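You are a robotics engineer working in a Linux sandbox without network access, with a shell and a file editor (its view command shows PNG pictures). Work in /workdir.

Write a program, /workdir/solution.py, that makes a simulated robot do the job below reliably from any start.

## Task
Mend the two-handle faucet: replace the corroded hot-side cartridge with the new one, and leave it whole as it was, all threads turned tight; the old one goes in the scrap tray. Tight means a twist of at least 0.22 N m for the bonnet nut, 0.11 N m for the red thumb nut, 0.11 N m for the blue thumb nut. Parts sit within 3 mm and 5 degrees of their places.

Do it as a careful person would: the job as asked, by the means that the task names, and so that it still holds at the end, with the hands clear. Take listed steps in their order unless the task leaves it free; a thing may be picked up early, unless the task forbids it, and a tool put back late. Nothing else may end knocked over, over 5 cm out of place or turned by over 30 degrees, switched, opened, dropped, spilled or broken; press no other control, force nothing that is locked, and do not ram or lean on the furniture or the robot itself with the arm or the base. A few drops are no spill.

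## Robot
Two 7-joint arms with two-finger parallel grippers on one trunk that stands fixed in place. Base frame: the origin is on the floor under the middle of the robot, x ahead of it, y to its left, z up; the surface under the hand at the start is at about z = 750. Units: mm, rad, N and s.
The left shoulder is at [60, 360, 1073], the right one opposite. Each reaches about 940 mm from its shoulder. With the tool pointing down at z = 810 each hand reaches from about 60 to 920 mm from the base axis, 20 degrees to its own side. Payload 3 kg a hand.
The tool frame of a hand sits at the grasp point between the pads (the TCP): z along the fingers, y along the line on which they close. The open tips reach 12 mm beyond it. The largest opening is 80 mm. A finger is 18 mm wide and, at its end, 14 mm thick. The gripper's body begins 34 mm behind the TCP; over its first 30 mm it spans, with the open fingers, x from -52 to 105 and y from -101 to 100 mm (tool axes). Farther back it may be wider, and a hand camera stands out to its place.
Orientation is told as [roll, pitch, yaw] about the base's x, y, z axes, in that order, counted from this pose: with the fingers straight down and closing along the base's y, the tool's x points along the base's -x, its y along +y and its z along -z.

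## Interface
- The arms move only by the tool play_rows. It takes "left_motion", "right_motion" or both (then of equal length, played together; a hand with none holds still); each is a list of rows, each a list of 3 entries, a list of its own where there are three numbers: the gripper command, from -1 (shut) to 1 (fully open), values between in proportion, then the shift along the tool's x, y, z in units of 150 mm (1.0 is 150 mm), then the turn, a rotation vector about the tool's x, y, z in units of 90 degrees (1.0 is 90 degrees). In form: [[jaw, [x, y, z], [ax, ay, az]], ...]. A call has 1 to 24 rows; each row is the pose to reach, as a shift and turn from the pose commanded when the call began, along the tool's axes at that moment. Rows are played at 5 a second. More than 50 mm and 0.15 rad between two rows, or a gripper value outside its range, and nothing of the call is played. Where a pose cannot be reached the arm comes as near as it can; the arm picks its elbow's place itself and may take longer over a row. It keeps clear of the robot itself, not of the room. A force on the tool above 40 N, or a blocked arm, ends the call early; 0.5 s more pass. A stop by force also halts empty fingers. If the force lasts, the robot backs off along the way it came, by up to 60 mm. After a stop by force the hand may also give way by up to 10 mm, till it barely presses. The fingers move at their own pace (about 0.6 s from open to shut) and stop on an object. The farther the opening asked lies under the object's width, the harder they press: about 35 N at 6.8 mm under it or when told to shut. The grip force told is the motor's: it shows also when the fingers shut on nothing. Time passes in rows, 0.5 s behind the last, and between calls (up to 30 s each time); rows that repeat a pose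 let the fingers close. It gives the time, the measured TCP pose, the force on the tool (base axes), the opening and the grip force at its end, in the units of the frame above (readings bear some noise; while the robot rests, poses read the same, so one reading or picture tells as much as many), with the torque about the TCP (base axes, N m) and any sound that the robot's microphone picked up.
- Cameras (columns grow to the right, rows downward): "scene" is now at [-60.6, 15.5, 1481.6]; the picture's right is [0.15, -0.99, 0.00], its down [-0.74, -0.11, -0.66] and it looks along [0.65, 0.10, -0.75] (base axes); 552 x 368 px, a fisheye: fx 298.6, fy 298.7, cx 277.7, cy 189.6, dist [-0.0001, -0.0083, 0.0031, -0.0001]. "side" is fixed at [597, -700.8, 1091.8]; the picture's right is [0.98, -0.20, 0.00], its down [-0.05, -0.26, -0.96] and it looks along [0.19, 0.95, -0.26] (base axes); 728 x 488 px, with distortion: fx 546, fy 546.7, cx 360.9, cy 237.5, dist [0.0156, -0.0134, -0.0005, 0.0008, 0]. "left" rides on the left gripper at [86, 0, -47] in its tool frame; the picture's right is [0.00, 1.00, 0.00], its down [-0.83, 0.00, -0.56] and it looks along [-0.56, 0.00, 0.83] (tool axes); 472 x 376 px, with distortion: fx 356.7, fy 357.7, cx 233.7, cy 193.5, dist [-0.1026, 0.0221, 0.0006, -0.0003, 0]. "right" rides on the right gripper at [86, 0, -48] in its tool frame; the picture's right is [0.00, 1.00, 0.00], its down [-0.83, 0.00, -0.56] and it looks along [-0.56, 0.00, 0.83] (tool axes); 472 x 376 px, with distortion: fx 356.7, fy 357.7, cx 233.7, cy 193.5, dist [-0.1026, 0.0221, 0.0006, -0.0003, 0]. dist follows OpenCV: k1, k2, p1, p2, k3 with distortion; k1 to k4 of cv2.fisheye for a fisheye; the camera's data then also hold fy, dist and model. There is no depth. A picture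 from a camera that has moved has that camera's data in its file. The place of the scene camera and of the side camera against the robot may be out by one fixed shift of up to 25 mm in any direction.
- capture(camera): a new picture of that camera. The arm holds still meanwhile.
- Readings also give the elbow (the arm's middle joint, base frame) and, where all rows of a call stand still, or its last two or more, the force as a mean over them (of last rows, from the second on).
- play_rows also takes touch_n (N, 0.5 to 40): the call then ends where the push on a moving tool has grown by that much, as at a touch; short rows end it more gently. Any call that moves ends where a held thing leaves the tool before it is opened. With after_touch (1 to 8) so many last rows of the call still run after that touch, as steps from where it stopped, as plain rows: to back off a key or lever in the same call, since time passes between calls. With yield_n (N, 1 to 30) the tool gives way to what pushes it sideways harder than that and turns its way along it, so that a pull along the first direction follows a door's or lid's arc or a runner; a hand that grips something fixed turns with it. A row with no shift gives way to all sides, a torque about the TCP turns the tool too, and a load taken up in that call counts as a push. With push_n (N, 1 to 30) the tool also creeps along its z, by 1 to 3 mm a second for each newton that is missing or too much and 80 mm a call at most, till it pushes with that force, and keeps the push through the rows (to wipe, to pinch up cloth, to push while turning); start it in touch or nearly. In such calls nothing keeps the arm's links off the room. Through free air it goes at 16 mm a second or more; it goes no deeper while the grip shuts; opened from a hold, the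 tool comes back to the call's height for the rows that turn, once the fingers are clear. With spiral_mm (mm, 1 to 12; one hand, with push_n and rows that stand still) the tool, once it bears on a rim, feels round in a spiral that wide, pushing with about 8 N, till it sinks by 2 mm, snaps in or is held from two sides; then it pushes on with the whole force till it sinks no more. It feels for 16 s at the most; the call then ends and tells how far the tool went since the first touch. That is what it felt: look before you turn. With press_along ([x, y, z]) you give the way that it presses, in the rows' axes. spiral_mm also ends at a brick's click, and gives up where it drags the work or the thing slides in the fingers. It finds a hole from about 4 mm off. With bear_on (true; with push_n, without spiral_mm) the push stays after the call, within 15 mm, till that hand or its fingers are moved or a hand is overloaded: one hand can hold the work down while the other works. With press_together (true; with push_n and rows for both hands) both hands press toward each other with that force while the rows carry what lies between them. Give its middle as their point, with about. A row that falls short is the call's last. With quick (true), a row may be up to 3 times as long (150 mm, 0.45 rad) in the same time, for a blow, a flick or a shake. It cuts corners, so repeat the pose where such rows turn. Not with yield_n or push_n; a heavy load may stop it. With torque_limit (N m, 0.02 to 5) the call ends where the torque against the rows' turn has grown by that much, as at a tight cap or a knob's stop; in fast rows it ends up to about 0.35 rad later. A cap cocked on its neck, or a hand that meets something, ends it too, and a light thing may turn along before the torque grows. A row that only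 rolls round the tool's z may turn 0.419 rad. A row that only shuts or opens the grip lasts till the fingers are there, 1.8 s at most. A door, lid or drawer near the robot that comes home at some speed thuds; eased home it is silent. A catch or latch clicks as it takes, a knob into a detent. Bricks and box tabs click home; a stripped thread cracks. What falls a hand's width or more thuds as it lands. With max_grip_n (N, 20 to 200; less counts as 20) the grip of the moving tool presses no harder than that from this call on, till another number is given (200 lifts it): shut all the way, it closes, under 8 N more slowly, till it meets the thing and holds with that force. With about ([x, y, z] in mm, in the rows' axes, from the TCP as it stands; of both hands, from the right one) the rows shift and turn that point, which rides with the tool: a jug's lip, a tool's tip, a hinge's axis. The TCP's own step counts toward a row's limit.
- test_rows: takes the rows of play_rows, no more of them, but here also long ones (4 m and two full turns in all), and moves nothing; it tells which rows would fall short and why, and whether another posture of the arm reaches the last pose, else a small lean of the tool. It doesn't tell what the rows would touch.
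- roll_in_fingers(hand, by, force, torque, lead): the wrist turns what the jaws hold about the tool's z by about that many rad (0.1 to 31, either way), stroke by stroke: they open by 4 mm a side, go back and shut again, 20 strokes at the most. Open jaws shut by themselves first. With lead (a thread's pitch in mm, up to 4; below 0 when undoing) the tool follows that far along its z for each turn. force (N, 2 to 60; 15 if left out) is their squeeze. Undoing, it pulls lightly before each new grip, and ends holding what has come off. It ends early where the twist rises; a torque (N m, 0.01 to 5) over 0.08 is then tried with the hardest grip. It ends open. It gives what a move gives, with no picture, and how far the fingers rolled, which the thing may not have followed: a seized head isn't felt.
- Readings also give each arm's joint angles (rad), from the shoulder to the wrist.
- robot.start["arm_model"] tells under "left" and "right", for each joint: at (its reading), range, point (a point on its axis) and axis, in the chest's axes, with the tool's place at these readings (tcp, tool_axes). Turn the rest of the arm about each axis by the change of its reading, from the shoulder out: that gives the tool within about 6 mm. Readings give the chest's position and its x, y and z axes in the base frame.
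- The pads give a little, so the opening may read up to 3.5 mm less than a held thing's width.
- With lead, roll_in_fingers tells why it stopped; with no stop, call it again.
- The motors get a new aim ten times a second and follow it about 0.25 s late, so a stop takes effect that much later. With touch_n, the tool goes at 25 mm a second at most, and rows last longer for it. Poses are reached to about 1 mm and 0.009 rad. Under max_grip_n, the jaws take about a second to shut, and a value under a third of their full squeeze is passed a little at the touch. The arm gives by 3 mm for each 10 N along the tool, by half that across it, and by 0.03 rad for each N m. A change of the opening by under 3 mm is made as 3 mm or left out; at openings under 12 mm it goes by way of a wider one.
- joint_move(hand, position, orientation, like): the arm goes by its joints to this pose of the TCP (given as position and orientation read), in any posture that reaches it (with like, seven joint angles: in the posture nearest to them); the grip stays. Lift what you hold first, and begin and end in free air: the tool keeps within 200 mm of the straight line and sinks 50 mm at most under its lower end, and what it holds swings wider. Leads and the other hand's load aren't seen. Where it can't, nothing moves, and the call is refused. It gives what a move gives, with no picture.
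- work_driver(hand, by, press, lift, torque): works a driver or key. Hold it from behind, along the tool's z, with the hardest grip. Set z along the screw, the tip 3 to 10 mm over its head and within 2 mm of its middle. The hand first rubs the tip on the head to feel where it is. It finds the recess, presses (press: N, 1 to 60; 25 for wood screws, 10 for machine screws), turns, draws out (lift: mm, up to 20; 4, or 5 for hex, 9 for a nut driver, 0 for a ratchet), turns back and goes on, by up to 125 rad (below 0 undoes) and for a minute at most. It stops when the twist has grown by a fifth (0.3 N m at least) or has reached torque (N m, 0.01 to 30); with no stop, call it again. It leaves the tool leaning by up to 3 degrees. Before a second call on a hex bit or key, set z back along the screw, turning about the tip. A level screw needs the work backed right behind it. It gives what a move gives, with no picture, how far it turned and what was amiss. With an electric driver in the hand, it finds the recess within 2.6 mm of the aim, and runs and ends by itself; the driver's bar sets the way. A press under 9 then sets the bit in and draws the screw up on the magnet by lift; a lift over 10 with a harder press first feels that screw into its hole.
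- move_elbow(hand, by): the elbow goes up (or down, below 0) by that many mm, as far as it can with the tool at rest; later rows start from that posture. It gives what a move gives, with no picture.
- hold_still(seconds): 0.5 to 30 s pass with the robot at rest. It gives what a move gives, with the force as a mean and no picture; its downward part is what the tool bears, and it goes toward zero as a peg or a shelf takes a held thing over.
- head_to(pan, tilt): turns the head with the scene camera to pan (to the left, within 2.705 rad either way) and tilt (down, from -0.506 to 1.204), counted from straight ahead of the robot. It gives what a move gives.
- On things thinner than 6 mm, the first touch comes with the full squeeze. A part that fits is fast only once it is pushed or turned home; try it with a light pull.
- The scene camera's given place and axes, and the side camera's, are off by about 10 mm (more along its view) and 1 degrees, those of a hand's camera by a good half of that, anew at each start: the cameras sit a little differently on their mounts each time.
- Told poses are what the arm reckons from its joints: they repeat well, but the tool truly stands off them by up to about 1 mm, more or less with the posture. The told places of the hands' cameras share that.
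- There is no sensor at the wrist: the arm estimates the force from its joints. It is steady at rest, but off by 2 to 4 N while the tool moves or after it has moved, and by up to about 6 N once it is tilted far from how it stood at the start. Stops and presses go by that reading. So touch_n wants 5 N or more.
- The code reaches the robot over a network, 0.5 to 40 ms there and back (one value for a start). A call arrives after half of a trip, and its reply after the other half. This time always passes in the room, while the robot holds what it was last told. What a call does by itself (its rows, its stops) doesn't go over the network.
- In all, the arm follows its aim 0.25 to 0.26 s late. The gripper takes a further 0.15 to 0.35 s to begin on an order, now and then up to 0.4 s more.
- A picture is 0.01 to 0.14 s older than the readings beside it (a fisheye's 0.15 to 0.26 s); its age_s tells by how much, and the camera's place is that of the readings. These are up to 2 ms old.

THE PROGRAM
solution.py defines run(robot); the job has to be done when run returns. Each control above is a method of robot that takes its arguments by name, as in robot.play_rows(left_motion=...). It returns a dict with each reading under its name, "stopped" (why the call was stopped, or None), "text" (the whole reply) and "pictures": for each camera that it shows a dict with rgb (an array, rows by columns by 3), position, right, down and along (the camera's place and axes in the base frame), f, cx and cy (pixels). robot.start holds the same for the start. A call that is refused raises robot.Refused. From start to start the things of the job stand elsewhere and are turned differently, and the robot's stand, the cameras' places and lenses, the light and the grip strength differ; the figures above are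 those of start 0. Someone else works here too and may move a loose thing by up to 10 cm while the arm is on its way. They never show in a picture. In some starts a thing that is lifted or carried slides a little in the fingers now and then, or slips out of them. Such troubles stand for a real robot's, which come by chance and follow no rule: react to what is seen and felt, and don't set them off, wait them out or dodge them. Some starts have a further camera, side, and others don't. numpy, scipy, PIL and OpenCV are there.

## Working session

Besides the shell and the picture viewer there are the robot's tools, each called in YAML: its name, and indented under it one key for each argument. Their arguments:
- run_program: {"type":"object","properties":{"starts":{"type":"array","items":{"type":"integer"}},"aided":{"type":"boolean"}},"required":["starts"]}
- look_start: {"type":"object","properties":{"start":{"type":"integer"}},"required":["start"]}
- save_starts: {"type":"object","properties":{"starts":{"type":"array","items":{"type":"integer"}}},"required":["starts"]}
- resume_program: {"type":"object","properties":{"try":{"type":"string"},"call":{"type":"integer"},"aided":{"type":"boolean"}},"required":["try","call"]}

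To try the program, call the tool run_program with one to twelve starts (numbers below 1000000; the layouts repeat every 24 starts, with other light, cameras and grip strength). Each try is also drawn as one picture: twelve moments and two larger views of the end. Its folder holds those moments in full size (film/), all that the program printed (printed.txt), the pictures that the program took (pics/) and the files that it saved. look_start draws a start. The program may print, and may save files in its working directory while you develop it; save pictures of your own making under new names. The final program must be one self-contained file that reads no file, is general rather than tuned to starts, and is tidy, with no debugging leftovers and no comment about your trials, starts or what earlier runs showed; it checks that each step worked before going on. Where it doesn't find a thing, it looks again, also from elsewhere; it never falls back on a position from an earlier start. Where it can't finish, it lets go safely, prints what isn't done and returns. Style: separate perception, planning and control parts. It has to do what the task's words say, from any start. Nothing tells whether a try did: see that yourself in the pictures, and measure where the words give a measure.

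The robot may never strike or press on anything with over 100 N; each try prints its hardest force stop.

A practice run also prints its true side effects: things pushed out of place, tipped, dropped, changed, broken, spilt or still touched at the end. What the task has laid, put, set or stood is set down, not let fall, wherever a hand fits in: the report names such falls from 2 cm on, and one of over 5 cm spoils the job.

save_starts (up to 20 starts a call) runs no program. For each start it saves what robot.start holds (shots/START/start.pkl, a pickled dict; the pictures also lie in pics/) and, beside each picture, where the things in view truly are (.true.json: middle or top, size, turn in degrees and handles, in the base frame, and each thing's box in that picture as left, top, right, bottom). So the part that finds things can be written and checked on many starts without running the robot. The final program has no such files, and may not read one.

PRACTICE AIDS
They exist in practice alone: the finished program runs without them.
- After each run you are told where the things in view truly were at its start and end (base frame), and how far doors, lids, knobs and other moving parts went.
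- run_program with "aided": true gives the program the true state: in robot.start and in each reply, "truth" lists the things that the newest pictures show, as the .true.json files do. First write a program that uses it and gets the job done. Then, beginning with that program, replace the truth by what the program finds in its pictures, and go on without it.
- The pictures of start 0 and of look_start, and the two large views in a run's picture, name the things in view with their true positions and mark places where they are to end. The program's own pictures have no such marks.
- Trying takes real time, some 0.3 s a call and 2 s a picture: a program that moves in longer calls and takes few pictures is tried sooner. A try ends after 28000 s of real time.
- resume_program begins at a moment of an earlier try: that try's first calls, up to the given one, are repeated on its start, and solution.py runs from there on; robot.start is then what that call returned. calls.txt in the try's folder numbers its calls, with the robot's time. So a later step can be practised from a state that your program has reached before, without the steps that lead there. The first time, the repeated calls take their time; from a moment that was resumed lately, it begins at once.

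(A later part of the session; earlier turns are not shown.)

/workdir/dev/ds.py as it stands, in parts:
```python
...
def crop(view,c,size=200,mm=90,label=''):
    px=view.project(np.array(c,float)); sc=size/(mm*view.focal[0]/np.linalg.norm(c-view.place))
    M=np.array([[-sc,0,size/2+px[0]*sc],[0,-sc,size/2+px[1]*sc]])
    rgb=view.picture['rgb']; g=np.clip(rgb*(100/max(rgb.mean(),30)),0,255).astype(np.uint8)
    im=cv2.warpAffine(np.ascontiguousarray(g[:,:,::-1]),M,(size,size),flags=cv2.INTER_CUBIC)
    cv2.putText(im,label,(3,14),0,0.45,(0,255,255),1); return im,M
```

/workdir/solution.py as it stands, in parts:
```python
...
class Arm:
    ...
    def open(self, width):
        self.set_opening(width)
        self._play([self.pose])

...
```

run_program:
  starts: [184,185,186,187,188,189,190,191,192,193,194,195]

```text
start 184: the program ran to its end; ended at 884 s after 661 calls; force stops 0; side effects: none; picture: runs/040_start184/film.png
truly, at the start (base frame, mm): two-handle faucet middle [730.0, 60.0, 816.0], turned -90.0 degrees; new cartridge middle [751.0, 283.0, 790.0], turned -3.0 degrees; trim cover middle [773.0, 162.0, 818.0], turned -90.0 degrees; faucet handle middle [773.0, 162.0, 852.0], turned -90.0 degrees; trim cover middle [773.0, -42.0, 818.0], turned -90.0 degrees; faucet handle middle [773.0, -42.0, 852.0], turned -90.0 degrees; red thumb nut middle [773.0, 162.0, 874.0], turned -90.0 degrees; blue thumb nut middle [773.0, -42.0, 874.0], turned -90.0 degrees; scrap tray inside top [740.0, -180.0, 754.0], turned -90.0 degrees; scrap tray middle [740.0, -180.0, 761.0], turned -90.0 degrees; spares dish middle [751.0, 283.0, 757.0], turned -93.0 degrees
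truly, at the end (base frame, mm): two-handle faucet middle [728.0, 60.0, 816.0], turned -90.0 degrees; new cartridge middle [770.0, 162.0, 838.0], turned -2.0 degrees; trim cover middle [770.0, 162.0, 818.0], turned -89.0 degrees; faucet handle middle [770.0, 161.0, 852.0], turned -90.0 degrees; trim cover middle [772.0, -41.0, 818.0], turned -89.0 degrees; faucet handle middle [772.0, -41.0, 852.0], turned -90.0 degrees; red thumb nut middle [770.0, 162.0, 874.0], turned 143.0 degrees; blue thumb nut middle [772.0, -41.0, 874.0], turned -110.0 degrees; corroded hot-side cartridge middle [736.0, -179.0, 790.0], turned -90.0 degrees; scrap tray inside top [740.0, -180.0, 754.0], turned -90.0 degrees
truly, parts that move: brown carton back bottom flap turns from 90 (shut) to 0 (open) degrees: 0 at the start, 0 to 0 on the way, 0 at the end; brown carton front bottom flap turns from 90 (shut) to 0 (open) degrees: 0 at the start, 0 to 0 on the way, 0 at the end; brown carton left bottom flap turns from 90 (shut) to 0 (open) degrees: 0 at the start, 0 to 0 on the way, 0 at the end
While trying to fit the red thumb nut: the red thumb nut is not between the fingers.
The faucet is mended and the old cartridge is in the scrap tray.

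start 185: the program ran to its end; ended at 928 s after 666 calls; force stops 0; side effects: none; picture: runs/040_start185/film.png
truly, at the start (base frame, mm): two-handle faucet middle [730.0, 60.0, 816.0], turned -90.0 degrees; new cartridge middle [754.0, 308.0, 790.0], turned 11.0 degrees; trim cover middle [773.0, 162.0, 818.0], turned -90.0 degrees; faucet handle middle [773.0, 162.0, 852.0], turned -90.0 degrees; trim cover middle [773.0, -42.0, 818.0], turned -90.0 degrees; faucet handle middle [773.0, -42.0, 852.0], turned -90.0 degrees; red thumb nut middle [773.0, 162.0, 874.0], turned -90.0 degrees; blue thumb nut middle [773.0, -42.0, 874.0], turned -90.0 degrees; scrap tray inside top [740.0, -180.0, 754.0], turned -90.0 degrees; scrap tray middle [740.0, -180.0, 761.0], turned -90.0 degrees; spares dish middle [754.0, 308.0, 757.0], turned -79.0 degrees
truly, at the end (base frame, mm): two-handle faucet middle [730.0, 61.0, 816.0], turned -90.0 degrees; new cartridge middle [772.0, 163.0, 838.0], turned 11.0 degrees; trim cover middle [772.0, 162.0, 818.0], turned -91.0 degrees; faucet handle middle [772.0, 163.0, 852.0], turned -90.0 degrees; trim cover middle [773.0, -41.0, 818.0], turned -90.0 degrees; faucet handle middle [773.0, -41.0, 852.0], turned -90.0 degrees; red thumb nut middle [772.0, 162.0, 874.0], turned 152.0 degrees; blue thumb nut middle [773.0, -41.0, 874.0], turned -111.0 degrees; corroded hot-side cartridge middle [737.0, -181.0, 790.0], turned -90.0 degrees; scrap tray inside top [740.0, -180.0, 754.0], turned -90.0 degrees
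truly, parts that move: brown carton back bottom flap turns from 90 (shut) to 0 (open) degrees: 0 at the start, 0 to 0 on the way, 0 at the end; brown carton front bottom flap turns from 90 (shut) to 0 (open) degrees: 0 at the start, 0 to 0 on the way, 0 at the end; brown carton left bottom flap turns from 90 (shut) to 0 (open) degrees: 0 at the start, 0 to 0 on the way, 0 at the end
While trying to fit the trim cover: the trim cover has slipped out of the fingers.
The faucet is mended and the old cartridge is in the scrap tray.

start 186: the program ran to its end; ended at 850 s after 632 calls; force stops 0; side effects: none; picture: runs/040_start186/film.png
truly, at the start (base frame, mm): two-handle faucet middle [730.0, 60.0, 816.0], turned -90.0 degrees; new cartridge middle [769.0, 304.0, 790.0], turned 27.0 degrees; trim cover middle [773.0, 162.0, 818.0], turned -90.0 degrees; faucet handle middle [773.0, 162.0, 852.0], turned -90.0 degrees; trim cover middle [773.0, -42.0, 818.0], turned -90.0 degrees; faucet handle middle [773.0, -42.0, 852.0], turned -90.0 degrees; red thumb nut middle [773.0, 162.0, 874.0], turned -90.0 degrees; blue thumb nut middle [773.0, -42.0, 874.0], turned -90.0 degrees; scrap tray inside top [740.0, -180.0, 754.0], turned -90.0 degrees; scrap tray middle [740.0, -180.0, 761.0], turned -90.0 degrees; spares dish middle [769.0, 304.0, 757.0], turned -63.0 degrees
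truly, at the end (base frame, mm): two-handle faucet middle [729.0, 61.0, 816.0], turned -90.0 degrees; new cartridge middle [771.0, 163.0, 838.0], turned 27.0 degrees; trim cover middle [771.0, 163.0, 818.0], turned -89.0 degrees; faucet handle middle [770.0, 163.0, 852.0], turned -90.0 degrees; trim cover middle [773.0, -41.0, 818.0], turned -90.0 degrees; faucet handle middle [773.0, -41.0, 852.0], turned -90.0 degrees; red thumb nut middle [771.0, 163.0, 874.0], turned 143.0 degrees; blue thumb nut middle [773.0, -41.0, 874.0], turned -104.0 degrees; corroded hot-side cartridge middle [736.0, -179.0, 790.0], turned -90.0 degrees; scrap tray inside top [740.0, -180.0, 754.0], turned -90.0 degrees
truly, parts that move: brown carton back bottom flap turns from 90 (shut) to 0 (open) degrees: 0 at the start, 0 to 0 on the way, 0 at the end; brown carton right bottom flap turns from 90 (shut) to 0 (open) degrees: -0 at the start, -0 to -0 on the way, -0 at the end; brown carton front bottom flap turns from 90 (shut) to 0 (open) degrees: 0 at the start, 0 to 0 on the way, 0 at the end; brown carton left bottom flap turns from 90 (shut) to 0 (open) degrees: 0 at the start, 0 to 0 on the way, 0 at the end
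The faucet is mended and the old cartridge is in the scrap tray.

start 187: the program ran to its end; ended at 852 s after 633 calls; force stops 0; side effects: none; picture: runs/040_start187/film.png
truly, at the start (base frame, mm): two-handle faucet middle [730.0, 10.0, 816.0], turned -90.0 degrees; new cartridge middle [756.0, 235.0, 790.0], turned 3.0 degrees; trim cover middle [773.0, 112.0, 818.0], turned -90.0 degrees; faucet handle middle [773.0, 112.0, 852.0], turned -90.0 degrees; trim cover middle [773.0, -92.0, 818.0], turned -90.0 degrees; faucet handle middle [773.0, -92.0, 852.0], turned -90.0 degrees; red thumb nut middle [773.0, 112.0, 874.0], turned -90.0 degrees; blue thumb nut middle [773.0, -92.0, 874.0], turned -90.0 degrees; scrap tray inside top [740.0, -230.0, 754.0], turned -90.0 degrees; scrap tray middle [740.0, -230.0, 761.0], turned -90.0 degrees; spares dish middle [756.0, 235.0, 757.0], turned -87.0 degrees
truly, at the end (base frame, mm): two-handle faucet middle [728.0, 10.0, 816.0], turned -89.0 degrees; new cartridge middle [770.0, 111.0, 838.0], turned 3.0 degrees; trim cover middle [771.0, 112.0, 818.0], turned -90.0 degrees; faucet handle middle [771.0, 111.0, 852.0], turned -90.0 degrees; trim cover middle [772.0, -91.0, 818.0], turned -89.0 degrees; faucet handle middle [772.0, -92.0, 852.0], turned -90.0 degrees; red thumb nut middle [770.0, 112.0, 874.0], turned 150.0 degrees; blue thumb nut middle [772.0, -92.0, 874.0], turned -108.0 degrees; corroded hot-side cartridge middle [735.0, -230.0, 790.0], turned -89.0 degrees; scrap tray inside top [740.0, -230.0, 754.0], turned -90.0 degrees
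truly, parts that move: brown carton back bottom flap turns from 90 (shut) to 0 (open) degrees: 0 at the start, 0 to 0 on the way, 0 at the end; brown carton front bottom flap turns from 90 (shut) to 0 (open) degrees: 0 at the start, 0 to 0 on the way, 0 at the end; brown carton left bottom flap turns from 90 (shut) to 0 (open) degrees: 0 at the start, 0 to 0 on the way, 0 at the end
The faucet is mended and the old cartridge is in the scrap tray.

start 188: the program ran to its end; ended at 900 s after 648 calls; force stops 0; side effects: none; picture: runs/040_start188/film.png
truly, at the start (base frame, mm): two-handle faucet middle [730.0, 60.0, 816.0], turned -90.0 degrees; new cartridge middle [770.0, 306.0, 790.0], turned -8.0 degrees; trim cover middle [773.0, 162.0, 818.0], turned -90.0 degrees; faucet handle middle [773.0, 162.0, 852.0], turned -90.0 degrees; trim cover middle [773.0, -42.0, 818.0], turned -90.0 degrees; faucet handle middle [773.0, -42.0, 852.0], turned -90.0 degrees; red thumb nut middle [773.0, 162.0, 874.0], turned -90.0 degrees; blue thumb nut middle [773.0, -42.0, 874.0], turned -90.0 degrees; scrap tray inside top [740.0, -180.0, 754.0], turned -90.0 degrees; scrap tray middle [740.0, -180.0, 761.0], turned -90.0 degrees; spares dish middle [770.0, 306.0, 757.0], turned -98.0 degrees
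truly, at the end (base frame, mm): two-handle faucet middle [730.0, 62.0, 816.0], turned -90.0 degrees; new cartridge middle [774.0, 163.0, 838.0], turned -10.0 degrees; trim cover middle [774.0, 164.0, 818.0], turned -92.0 degrees; faucet handle middle [775.0, 164.0, 852.0], turned -90.0 degrees; trim cover middle [773.0, -40.0, 818.0], turned -90.0 degrees; faucet handle middle [773.0, -40.0, 852.0], turned -90.0 degrees; red thumb nut middle [774.0, 163.0, 874.0], turned 157.0 degrees; blue thumb nut middle [773.0, -40.0, 874.0], turned -107.0 degrees; corroded hot-side cartridge middle [736.0, -182.0, 790.0], turned -90.0 degrees; scrap tray inside top [740.0, -180.0, 754.0], turned -90.0 degrees
truly, parts that move: brown carton back bottom flap turns from 90 (shut) to 0 (open) degrees: 0 at the start, 0 to 0 on the way, 0 at the end; brown carton front bottom flap turns from 90 (shut) to 0 (open) degrees: 0 at the start, 0 to 0 on the way, 0 at the end; brown carton left bottom flap turns from 90 (shut) to 0 (open) degrees: 0 at the start, 0 to 0 on the way, 0 at the end
The faucet is mended and the old cartridge is in the scrap tray.

start 189: the program ran to its end; ended at 841 s after 631 calls; force stops 0; side effects: none; picture: runs/040_start189/film.png
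truly, at the start (base frame, mm): two-handle faucet middle [730.0, 10.0, 816.0], turned -90.0 degrees; new cartridge middle [765.0, 255.0, 790.0], turned -12.0 degrees; trim cover middle [773.0, 112.0, 818.0], turned -90.0 degrees; faucet handle middle [773.0, 112.0, 852.0], turned -90.0 degrees; trim cover middle [773.0, -92.0, 818.0], turned -90.0 degrees; faucet handle middle [773.0, -92.0, 852.0], turned -90.0 degrees; red thumb nut middle [773.0, 112.0, 874.0], turned -90.0 degrees; blue thumb nut middle [773.0, -92.0, 874.0], turned -90.0 degrees; scrap tray inside top [740.0, -230.0, 754.0], turned -90.0 degrees; scrap tray middle [740.0, -230.0, 761.0], turned -90.0 degrees
truly, at the end (base frame, mm): two-handle faucet middle [728.0, 10.0, 816.0], turned -89.0 degrees; new cartridge middle [769.0, 112.0, 838.0], turned -11.0 degrees; trim cover middle [769.0, 112.0, 818.0], turned -90.0 degrees; faucet handle middle [769.0, 112.0, 852.0], turned -90.0 degrees; trim cover middle [771.0, -91.0, 818.0], turned -89.0 degrees; faucet handle middle [772.0, -91.0, 852.0], turned -89.0 degrees; red thumb nut middle [770.0, 112.0, 874.0], turned 156.0 degrees; blue thumb nut middle [772.0, -91.0, 874.0], turned -105.0 degrees; corroded hot-side cartridge middle [740.0, -231.0, 790.0], turned -88.0 degrees; scrap tray inside top [740.0, -230.0, 754.0], turned -90.0 degrees
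truly, parts that move: brown carton back bottom flap turns from 90 (shut) to 0 (open) degrees: 0 at the start, 0 to 0 on the way, 0 at the end; brown carton front bottom flap turns from 90 (shut) to 0 (open) degrees: 0 at the start, 0 to 0 on the way, 0 at the end; brown carton left bottom flap turns from 90 (shut) to 0 (open) degrees: 0 at the start, 0 to 0 on the way, 0 at the end
The faucet is mended and the old cartridge is in the scrap tray.

start 190: the program ran to its end; ended at 949 s after 701 calls; force stops 0; side effects: none; picture: runs/040_start190/film.png
truly, at the start (base frame, mm): two-handle faucet middle [730.0, -40.0, 816.0], turned -90.0 degrees; new cartridge middle [766.0, 205.0, 790.0], turned -1.0 degrees; trim cover middle [773.0, 62.0, 818.0], turned -90.0 degrees; faucet handle middle [773.0, 62.0, 852.0], turned -90.0 degrees; trim cover middle [773.0, -142.0, 818.0], turned -90.0 degrees; faucet handle middle [773.0, -142.0, 852.0], turned -90.0 degrees; red thumb nut middle [773.0, 62.0, 874.0], turned -90.0 degrees; blue thumb nut middle [773.0, -142.0, 874.0], turned -90.0 degrees; scrap tray inside top [740.0, -280.0, 754.0], turned -90.0 degrees
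truly, at the end (base frame, mm): two-handle faucet middle [730.0, -38.0, 816.0], turned -90.0 degrees; new cartridge middle [773.0, 63.0, 838.0], turned -2.0 degrees; trim cover middle [772.0, 63.0, 818.0], turned -90.0 degrees; faucet handle middle [772.0, 63.0, 852.0], turned -91.0 degrees; trim cover middle [772.0, -140.0, 818.0], turned -90.0 degrees; faucet handle middle [773.0, -140.0, 852.0], turned -90.0 degrees; red thumb nut middle [772.0, 63.0, 874.0], turned 159.0 degrees; blue thumb nut middle [773.0, -140.0, 874.0], turned -104.0 degrees; corroded hot-side cartridge middle [735.0, -281.0, 790.0], turned -90.0 degrees; scrap tray inside top [740.0, -280.0, 754.0], turned -90.0 degrees
truly, parts that move: brown carton back bottom flap turns from 90 (shut) to 0 (open) degrees: 0 at the start, 0 to 0 on the way, 0 at the end; brown carton front bottom flap turns from 90 (shut) to 0 (open) degrees: 0 at the start, 0 to 0 on the way, 0 at the end; brown carton left bottom flap turns from 90 (shut) to 0 (open) degrees: 0 at the start, 0 to 0 on the way, 0 at the end
While trying to fit the bonnet nut: the bonnet nut has slipped out of the fingers.
While trying to fit the handle: the handle has slipped out of the fingers.
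The faucet is mended and the old cartridge is in the scrap tray.

start 191: the program ran to its end; ended at 988 s after 707 calls; force stops 0; side effects: none; picture: runs/040_start191/film.png
truly, at the start (base frame, mm): two-handle faucet middle [730.0, 10.0, 816.0], turned -90.0 degrees; new cartridge middle [768.0, 264.0, 790.0], turned -8.0 degrees; trim cover middle [773.0, 112.0, 818.0], turned -90.0 degrees; faucet handle middle [773.0, 112.0, 852.0], turned -90.0 degrees; trim cover middle [773.0, -92.0, 818.0], turned -90.0 degrees; faucet handle middle [773.0, -92.0, 852.0], turned -90.0 degrees; red thumb nut middle [773.0, 112.0, 874.0], turned -90.0 degrees; blue thumb nut middle [773.0, -92.0, 874.0], turned -90.0 degrees; scrap tray inside top [740.0, -230.0, 754.0], turned -90.0 degrees; scrap tray middle [740.0, -230.0, 761.0], turned -90.0 degrees
truly, at the end (base frame, mm): two-handle faucet middle [731.0, 11.0, 816.0], turned -91.0 degrees; new cartridge middle [775.0, 111.0, 838.0], turned -9.0 degrees; trim cover middle [775.0, 111.0, 818.0], turned -90.0 degrees; faucet handle middle [775.0, 111.0, 852.0], turned -91.0 degrees; trim cover middle [773.0, -91.0, 818.0], turned -90.0 degrees; faucet handle middle [773.0, -91.0, 852.0], turned -91.0 degrees; red thumb nut middle [775.0, 112.0, 874.0], turned 138.0 degrees; blue thumb nut middle [773.0, -91.0, 874.0], turned -109.0 degrees; corroded hot-side cartridge middle [737.0, -231.0, 790.0], turned -90.0 degrees; scrap tray inside top [740.0, -230.0, 754.0], turned -90.0 degrees
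truly, parts that move: brown carton back bottom flap turns from 90 (shut) to 0 (open) degrees: 0 at the start, 0 to 0 on the way, 0 at the end; brown carton front bottom flap turns from 90 (shut) to 0 (open) degrees: 0 at the start, 0 to 0 on the way, 0 at the end; brown carton left bottom flap turns from 90 (shut) to 0 (open) degrees: 0 at the start, 0 to 0 on the way, 0 at the end
While trying to take off the bonnet nut: the bonnet nut has slipped out of the fingers.
The faucet is mended and the old cartridge is in the scrap tray.

start 192: the program ran to its end; ended at 857 s after 636 calls; force stops 0; side effects: none; picture: runs/040_start192/film.png
truly, at the start (base frame, mm): two-handle faucet middle [730.0, 60.0, 816.0], turned -90.0 degrees; new cartridge middle [773.0, 296.0, 790.0], turned -3.0 degrees; trim cover middle [773.0, 162.0, 818.0], turned -90.0 degrees; faucet handle middle [773.0, 162.0, 852.0], turned -90.0 degrees; trim cover middle [773.0, -42.0, 818.0], turned -90.0 degrees; faucet handle middle [773.0, -42.0, 852.0], turned -90.0 degrees; red thumb nut middle [773.0, 162.0, 874.0], turned -90.0 degrees; blue thumb nut middle [773.0, -42.0, 874.0], turned -90.0 degrees; scrap tray inside top [740.0, -180.0, 754.0], turned -90.0 degrees; scrap tray middle [740.0, -180.0, 761.0], turned -90.0 degrees
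truly, at the end (base frame, mm): two-handle faucet middle [730.0, 62.0, 816.0], turned -90.0 degrees; new cartridge middle [774.0, 163.0, 838.0], turned -3.0 degrees; trim cover middle [774.0, 164.0, 818.0], turned -90.0 degrees; faucet handle middle [774.0, 164.0, 852.0], turned -89.0 degrees; trim cover middle [773.0, -39.0, 818.0], turned -90.0 degrees; faucet handle middle [773.0, -40.0, 852.0], turned -90.0 degrees; red thumb nut middle [774.0, 164.0, 874.0], turned 152.0 degrees; blue thumb nut middle [773.0, -40.0, 874.0], turned -111.0 degrees; corroded hot-side cartridge middle [736.0, -181.0, 790.0], turned -90.0 degrees; scrap tray inside top [740.0, -180.0, 754.0], turned -90.0 degrees
truly, parts that move: brown carton back bottom flap turns from 90 (shut) to 0 (open) degrees: 0 at the start, 0 to 0 on the way, 0 at the end; brown carton front bottom flap turns from 90 (shut) to 0 (open) degrees: 0 at the start, 0 to 0 on the way, 0 at the end; brown carton left bottom flap turns from 90 (shut) to 0 (open) degrees: 0 at the start, 0 to 0 on the way, 0 at the end
The faucet is mended and the old cartridge is in the scrap tray.

start 193: the program ran to its end; ended at 839 s after 631 calls; force stops 0; side effects: none; picture: runs/040_start193/film.png
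truly, at the start (base frame, mm): two-handle faucet middle [730.0, 60.0, 816.0], turned -90.0 degrees; new cartridge middle [746.0, 286.0, 790.0], turned -5.0 degrees; trim cover middle [773.0, 162.0, 818.0], turned -90.0 degrees; faucet handle middle [773.0, 162.0, 852.0], turned -90.0 degrees; trim cover middle [773.0, -42.0, 818.0], turned -90.0 degrees; faucet handle middle [773.0, -42.0, 852.0], turned -90.0 degrees; red thumb nut middle [773.0, 162.0, 874.0], turned -90.0 degrees; blue thumb nut middle [773.0, -42.0, 874.0], turned -90.0 degrees; scrap tray inside top [740.0, -180.0, 754.0], turned -90.0 degrees; scrap tray middle [740.0, -180.0, 761.0], turned -90.0 degrees; spares dish middle [746.0, 286.0, 757.0], turned -95.0 degrees
truly, at the end (base frame, mm): two-handle faucet middle [730.0, 60.0, 816.0], turned -90.0 degrees; new cartridge middle [772.0, 163.0, 838.0], turned -5.0 degrees; trim cover middle [772.0, 162.0, 818.0], turned -85.0 degrees; faucet handle middle [772.0, 162.0, 852.0], turned -91.0 degrees; trim cover middle [773.0, -41.0, 818.0], turned -90.0 degrees; faucet handle middle [773.0, -41.0, 852.0], turned -90.0 degrees; red thumb nut middle [772.0, 162.0, 874.0], turned 154.0 degrees; blue thumb nut middle [773.0, -41.0, 874.0], turned -108.0 degrees; corroded hot-side cartridge middle [737.0, -179.0, 790.0], turned -89.0 degrees; scrap tray inside top [740.0, -180.0, 754.0], turned -90.0 degrees
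truly, parts that move: brown carton back bottom flap turns from 90 (shut) to 0 (open) degrees: 0 at the start, 0 to 0 on the way, 0 at the end; brown carton front bottom flap turns from 90 (shut) to 0 (open) degrees: 0 at the start, 0 to 0 on the way, 0 at the end; brown carton left bottom flap turns from 90 (shut) to 0 (open) degrees: 0 at the start, 0 to 0 on the way, 0 at the end
The faucet is mended and the old cartridge is in the scrap tray.

start 194: the program ran to its end; ended at 923 s after 664 calls; force stops 0; side effects: none; picture: runs/040_start194/film.png
truly, at the start (base frame, mm): two-handle faucet middle [730.0, 60.0, 816.0], turned -90.0 degrees; new cartridge middle [771.0, 292.0, 790.0], turned -1.0 degrees; trim cover middle [773.0, 162.0, 818.0], turned -90.0 degrees; faucet handle middle [773.0, 162.0, 852.0], turned -90.0 degrees; trim cover middle [773.0, -42.0, 818.0], turned -90.0 degrees; faucet handle middle [773.0, -42.0, 852.0], turned -90.0 degrees; red thumb nut middle [773.0, 162.0, 874.0], turned -90.0 degrees; blue thumb nut middle [773.0, -42.0, 874.0], turned -90.0 degrees; scrap tray inside top [740.0, -180.0, 754.0], turned -90.0 degrees; scrap tray middle [740.0, -180.0, 761.0], turned -90.0 degrees; spares dish middle [771.0, 292.0, 757.0], turned -91.0 degrees
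truly, at the end (base frame, mm): two-handle faucet middle [730.0, 60.0, 816.0], turned -90.0 degrees; new cartridge middle [773.0, 161.0, 838.0], turned -1.0 degrees; trim cover middle [774.0, 162.0, 818.0], turned -90.0 degrees; faucet handle middle [774.0, 162.0, 852.0], turned -91.0 degrees; trim cover middle [773.0, -41.0, 818.0], turned -90.0 degrees; faucet handle middle [773.0, -41.0, 852.0], turned -90.0 degrees; red thumb nut middle [773.0, 162.0, 874.0], turned -170.0 degrees; blue thumb nut middle [773.0, -41.0, 874.0], turned -110.0 degrees; corroded hot-side cartridge middle [738.0, -180.0, 790.0], turned -91.0 degrees; scrap tray inside top [740.0, -180.0, 754.0], turned -90.0 degrees
truly, parts that move: brown carton back bottom flap turns from 90 (shut) to 0 (open) degrees: 0 at the start, 0 to 0 on the way, 0 at the end; brown carton front bottom flap turns from 90 (shut) to 0 (open) degrees: 0 at the start, 0 to 0 on the way, 0 at the end; brown carton left bottom flap turns from 90 (shut) to 0 (open) degrees: 0 at the start, 0 to 0 on the way, 0 at the end
While trying to fit the red thumb nut: the red thumb nut is no longer in its place.
The faucet is mended and the old cartridge is in the scrap tray.

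start 195: the program ran to its end; ended at 844 s after 633 calls; force stops 0; side effects: none; picture: runs/040_start195/film.png
truly, at the start (base frame, mm): two-handle faucet middle [730.0, 60.0, 816.0], turned -90.0 degrees; new cartridge middle [758.0, 302.0, 790.0], turned 28.0 degrees; trim cover middle [773.0, 162.0, 818.0], turned -90.0 degrees; faucet handle middle [773.0, 162.0, 852.0], turned -90.0 degrees; trim cover middle [773.0, -42.0, 818.0], turned -90.0 degrees; faucet handle middle [773.0, -42.0, 852.0], turned -90.0 degrees; red thumb nut middle [773.0, 162.0, 874.0], turned -90.0 degrees; blue thumb nut middle [773.0, -42.0, 874.0], turned -90.0 degrees; scrap tray inside top [740.0, -180.0, 754.0], turned -90.0 degrees; spares dish middle [758.0, 302.0, 757.0], turned -62.0 degrees; scrap tray middle [740.0, -180.0, 761.0], turned -90.0 degrees
truly, at the end (base frame, mm): two-handle faucet middle [729.0, 62.0, 816.0], turned -90.0 degrees; new cartridge middle [771.0, 163.0, 838.0], turned 29.0 degrees; trim cover middle [771.0, 163.0, 818.0], turned -89.0 degrees; faucet handle middle [770.0, 164.0, 852.0], turned -90.0 degrees; trim cover middle [772.0, -40.0, 818.0], turned -90.0 degrees; faucet handle middle [773.0, -40.0, 852.0], turned -90.0 degrees; red thumb nut middle [771.0, 164.0, 874.0], turned 157.0 degrees; blue thumb nut middle [773.0, -40.0, 874.0], turned -106.0 degrees; corroded hot-side cartridge middle [734.0, -182.0, 790.0], turned -90.0 degrees; scrap tray inside top [740.0, -180.0, 754.0], turned -90.0 degrees
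truly, parts that move: brown carton back bottom flap turns from 90 (shut) to 0 (open) degrees: 0 at the start, 0 to 0 on the way, 0 at the end; brown carton right bottom flap turns from 90 (shut) to 0 (open) degrees: -0 at the start, -0 to -0 on the way, -0 at the end; brown carton front bottom flap turns from 90 (shut) to 0 (open) degrees: 0 at the start, 0 to 0 on the way, 0 at the end; brown carton left bottom flap turns from 90 (shut) to 0 (open) degrees: 0 at the start, 0 to 0 on the way, 0 at the end
The faucet is mended and the old cartridge is in the scrap tray.
```

```bash
cd /workdir; cmp solution.py dev/final_039.py && echo same
python3 - <<'E'
from PIL import Image, ImageDraw
for run,rng in (("039",range(172,184)),("040",range(184,196))):
    M=Image.new("RGB",(600*3,400*4))
    for i,s in enumerate(rng):
        im=Image.open(f"runs/{run}_start{s}/film.png").convert("RGB")
        c=im.crop((20,600,620,1000)); ImageDraw.Draw(c).text((5,385),str(s),fill=(255,255,0))
        M.paste(c,((i%3)*600,(i//3)*400))
    M.save(f"dev/ends_{run}.png"); print(run, im.size)
E
ls runs/040_start194; grep -n "open(\|imwrite\|truth\|pickle" solution.py
```

```text
same
039 (1280, 1000)
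040 (1280, 1000)
calls.txt
film
film.png
pics
printed.txt
solution.py
1104:    def open(self, width):
1110:            self.open(self.held.opening)
1121:            self.open(grasp.opening)
1134:            self.open(held.opening)
1464:        self.arm.open(part.opening - 3)
```

View /workdir/dev/ends_039.png

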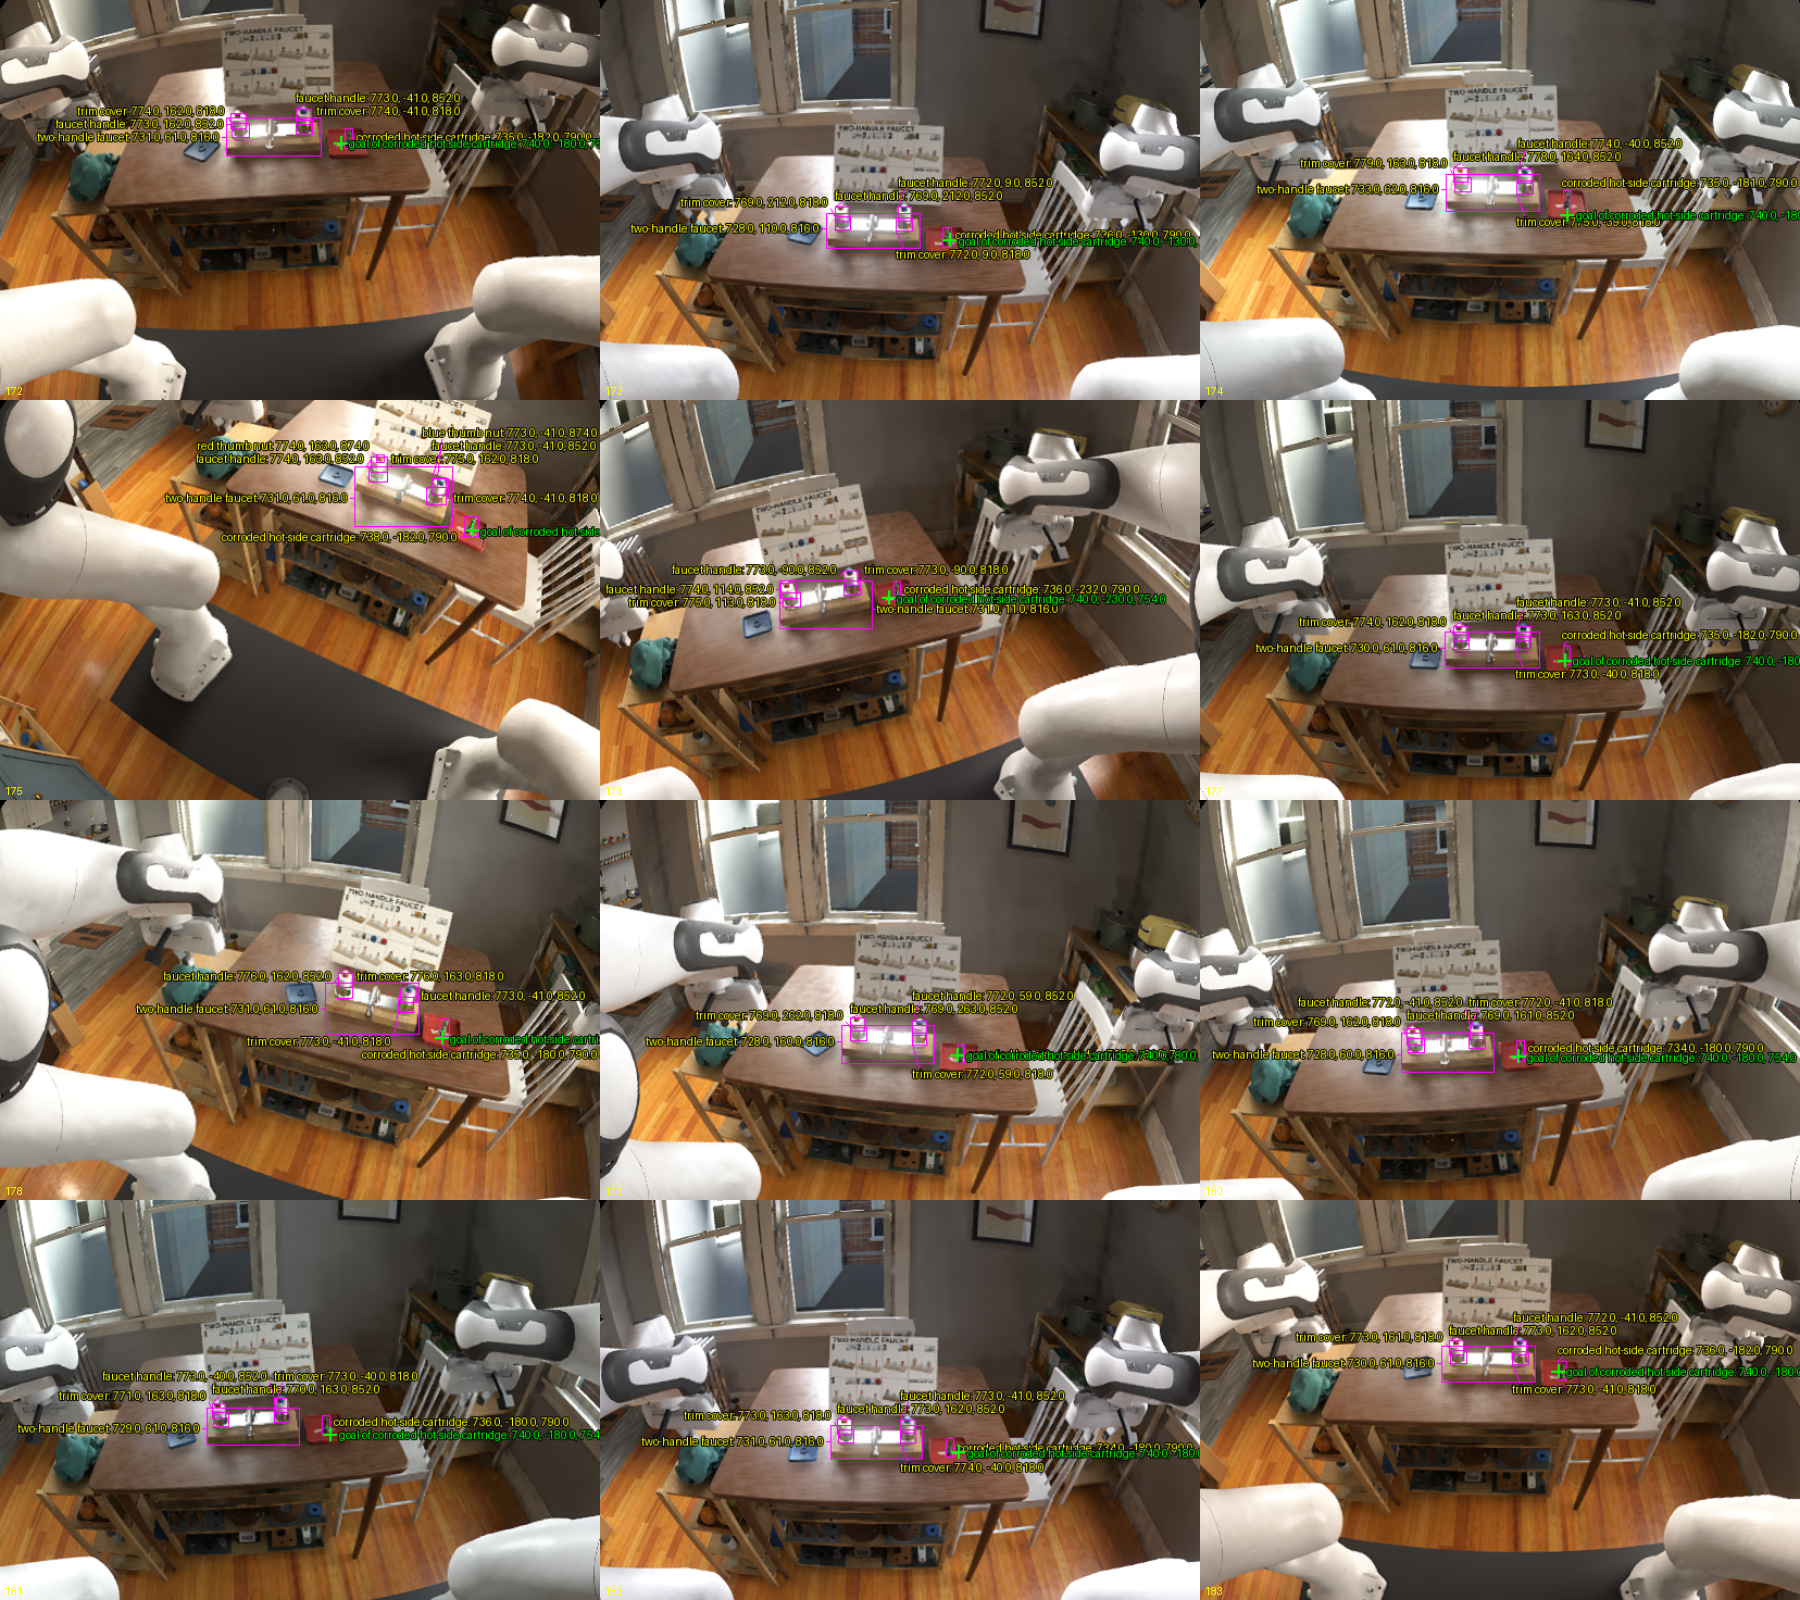

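View /workdir/dev/ends_040.png

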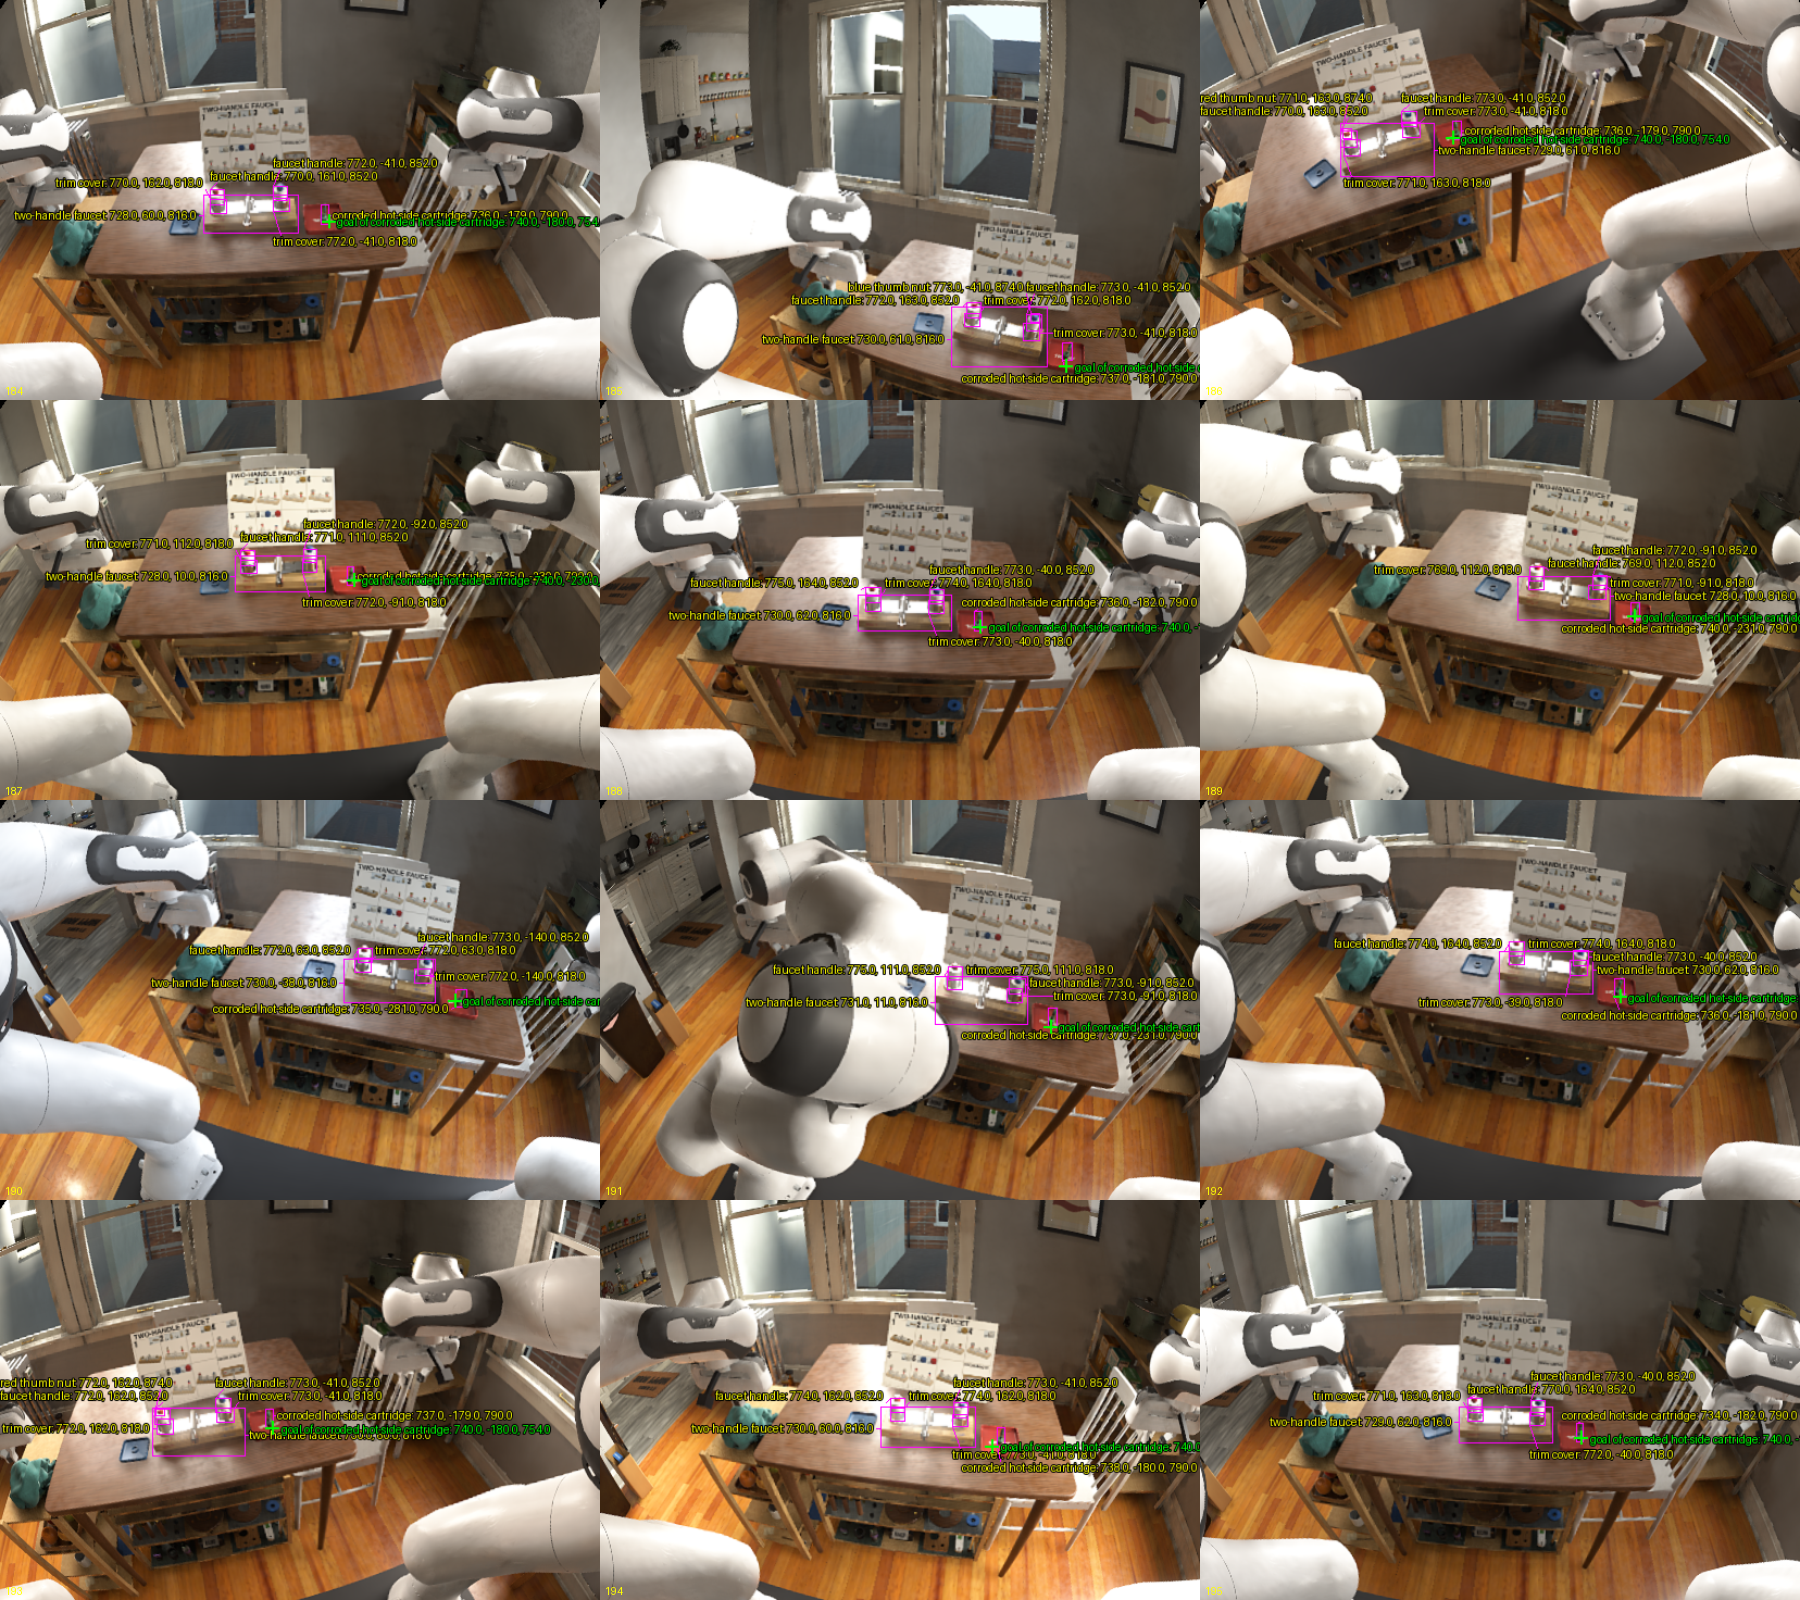

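```bash
cd /workdir; ls -t dev | head -40; echo; cat dev/build.sh; echo; tail -45 runs/040_start194/calls.txt | cut -c1-220; echo; cat runs/038_start72/printed.txt | tail -20
```

```text
ends_040.png
ends_039.png
final_039.py
exp9.py
m037.png
m163.png
final_037.py
exp8.py
exp7.py
t14.py
t13.py
m145b.png
m145.png
final_032.py
hook.py
exp6.py
cover.py
drops.py
exp5.py
v3.py
mock.py
5_job_old.py
t12.py
t11.py
t10.py
t9.py
exp4.py
t8.py
v2.py
exp3.py
v1.py
ds.py
exp2.py
p14.py
exp1.py
t7.py
t6.py
lg.sh
t5.out
t5.py

cd /workdir; cat src/[1-9]_*.py > solution.py; [ "$1" = final ] || cat dev/hook.py >> solution.py; python3 -m py_compile solution.py && wc -l solution.py

620 872.6 s play_rows
621 874.0 s play_rows
622 874.8 s play_rows
623 875.7 s play_rows
624 876.6 s play_rows
625 877.9 s play_rows
626 878.6 s play_rows
627 879.4 s play_rows
628 880.1 s play_rows
629 880.9 s play_rows
630 881.6 s play_rows
631 882.4 s play_rows
632 883.1 s play_rows
633 884.0 s play_rows
634 885.0 s play_rows
635 885.9 s play_rows
636 886.9 s play_rows
637 886.9 s capture
638 888.4 s play_rows
639 890.7 s play_rows
640 891.5 s play_rows
641 893.1 s play_rows
642 893.8 s play_rows
643 894.6 s play_rows
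644 898.1 s play_rows
645 902.7 s play_rows
646 902.7 s capture
647 903.7 s play_rows
648 905.6 s play_rows
649 906.9 s play_rows
650 908.0 s play_rows
651 909.0 s play_rows
652 910.2 s play_rows
653 911.0 s play_rows
654 911.7 s play_rows
655 912.5 s play_rows
656 913.2 s play_rows
657 914.0 s play_rows
658 914.7 s play_rows
659 915.5 s play_rows
660 916.4 s play_rows
661 917.6 s play_rows
662 918.5 s play_rows
663 919.3 s play_rows
664 923.2 s play_rows

 124.4 #89    best_match  S2white [636.3 269.2 750.4] 15 -> ([636.8 269.2 750.4],0.84) p16
 124.4 #90 STEP fit the handle rt=310
 126.5 #92    best_match  S4 [771.1 161.3 802.4] 8 -> ([771.  161.  802.4],0.67) p17
 129.3 #95    best_match  S2white [636.8 269.2 750.4] 15 -> ([637.3 269.2 750.4],0.85) p18
 132.2 #98    best_match  S2white [637.3 269.2 750.4] 6 -> ([637.  270.2 750.4],0.83) p19
 136.0 #100    sink L 750.40 -> 0.70 pt=[636.6 270.  751.1] e=[-0.4 -0.2  0.7] gap=57.0 F=[-0.4  1.1 -0.5]
 137.2 #101    close_on L G(handle,P[637.  270.2 750.4]y30t0,w43/58) -> None pt=[637.  270.1 750.4] e=[-0.4 -0.3 -0.2] gap=43.7 F=[-0.1  0.5 -0.2] off=[-0.5  0.  20.8]
 140.8 #102    T faucet ha(771,162,909 y-90 t0)
 142.9 #103    T faucet ha(771,161,891 y-90 t0)
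 144.6 #104    T faucet ha(771,162,878 y-90 t0)
 147.7 #105    sink L 839.40 -> -0.20 pt=[771.5 161.  839.2] e=[ 0.4 -0.  -0. ] gap=43.7 F=[0.  1.  0.7]
 147.7 #105    T faucet ha(771,162,852 y-90 t0)
 147.7 #105    insert L handle 29.97 -> None pt=[771.5 161.  839.2] e=[ 0.4 -0.  -0. ] gap=43.7 F=[0.  1.  0.7] off=[-0.5  0.  20.8]
 150.8 #109    best_match  S2white [771.  161.  839.4] 8 -> ([771.1 161.1 839.4],0.80) p20
 150.8 #109 STEP turn the handle as it was rt=371
 152.4 #111    best_match  S2white [771.1 161.1 839.4] 8 -> ([771.  161.  839.4],0.79) p21
 153.2 #113    find_turn L handle -> -90.30 
The faucet is mended and the old cartridge is in the scrap tray.
 158.0 #115 END rt=384
                                                                                                                                                                                                                                                                                                                                                                                                                                                                                                                                                                                                                                                                                                                                                                                                                                                                                                                                                                                                                                                                                                                                                                                                                                                                                                                                                                                                                                                                                                                                                                                                                                                                                                                                                                     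                                                                                                                                                                                                                                                                                                                                                                                                                                                                                                                                                                                                                                                                                                                                                                                                                               
```

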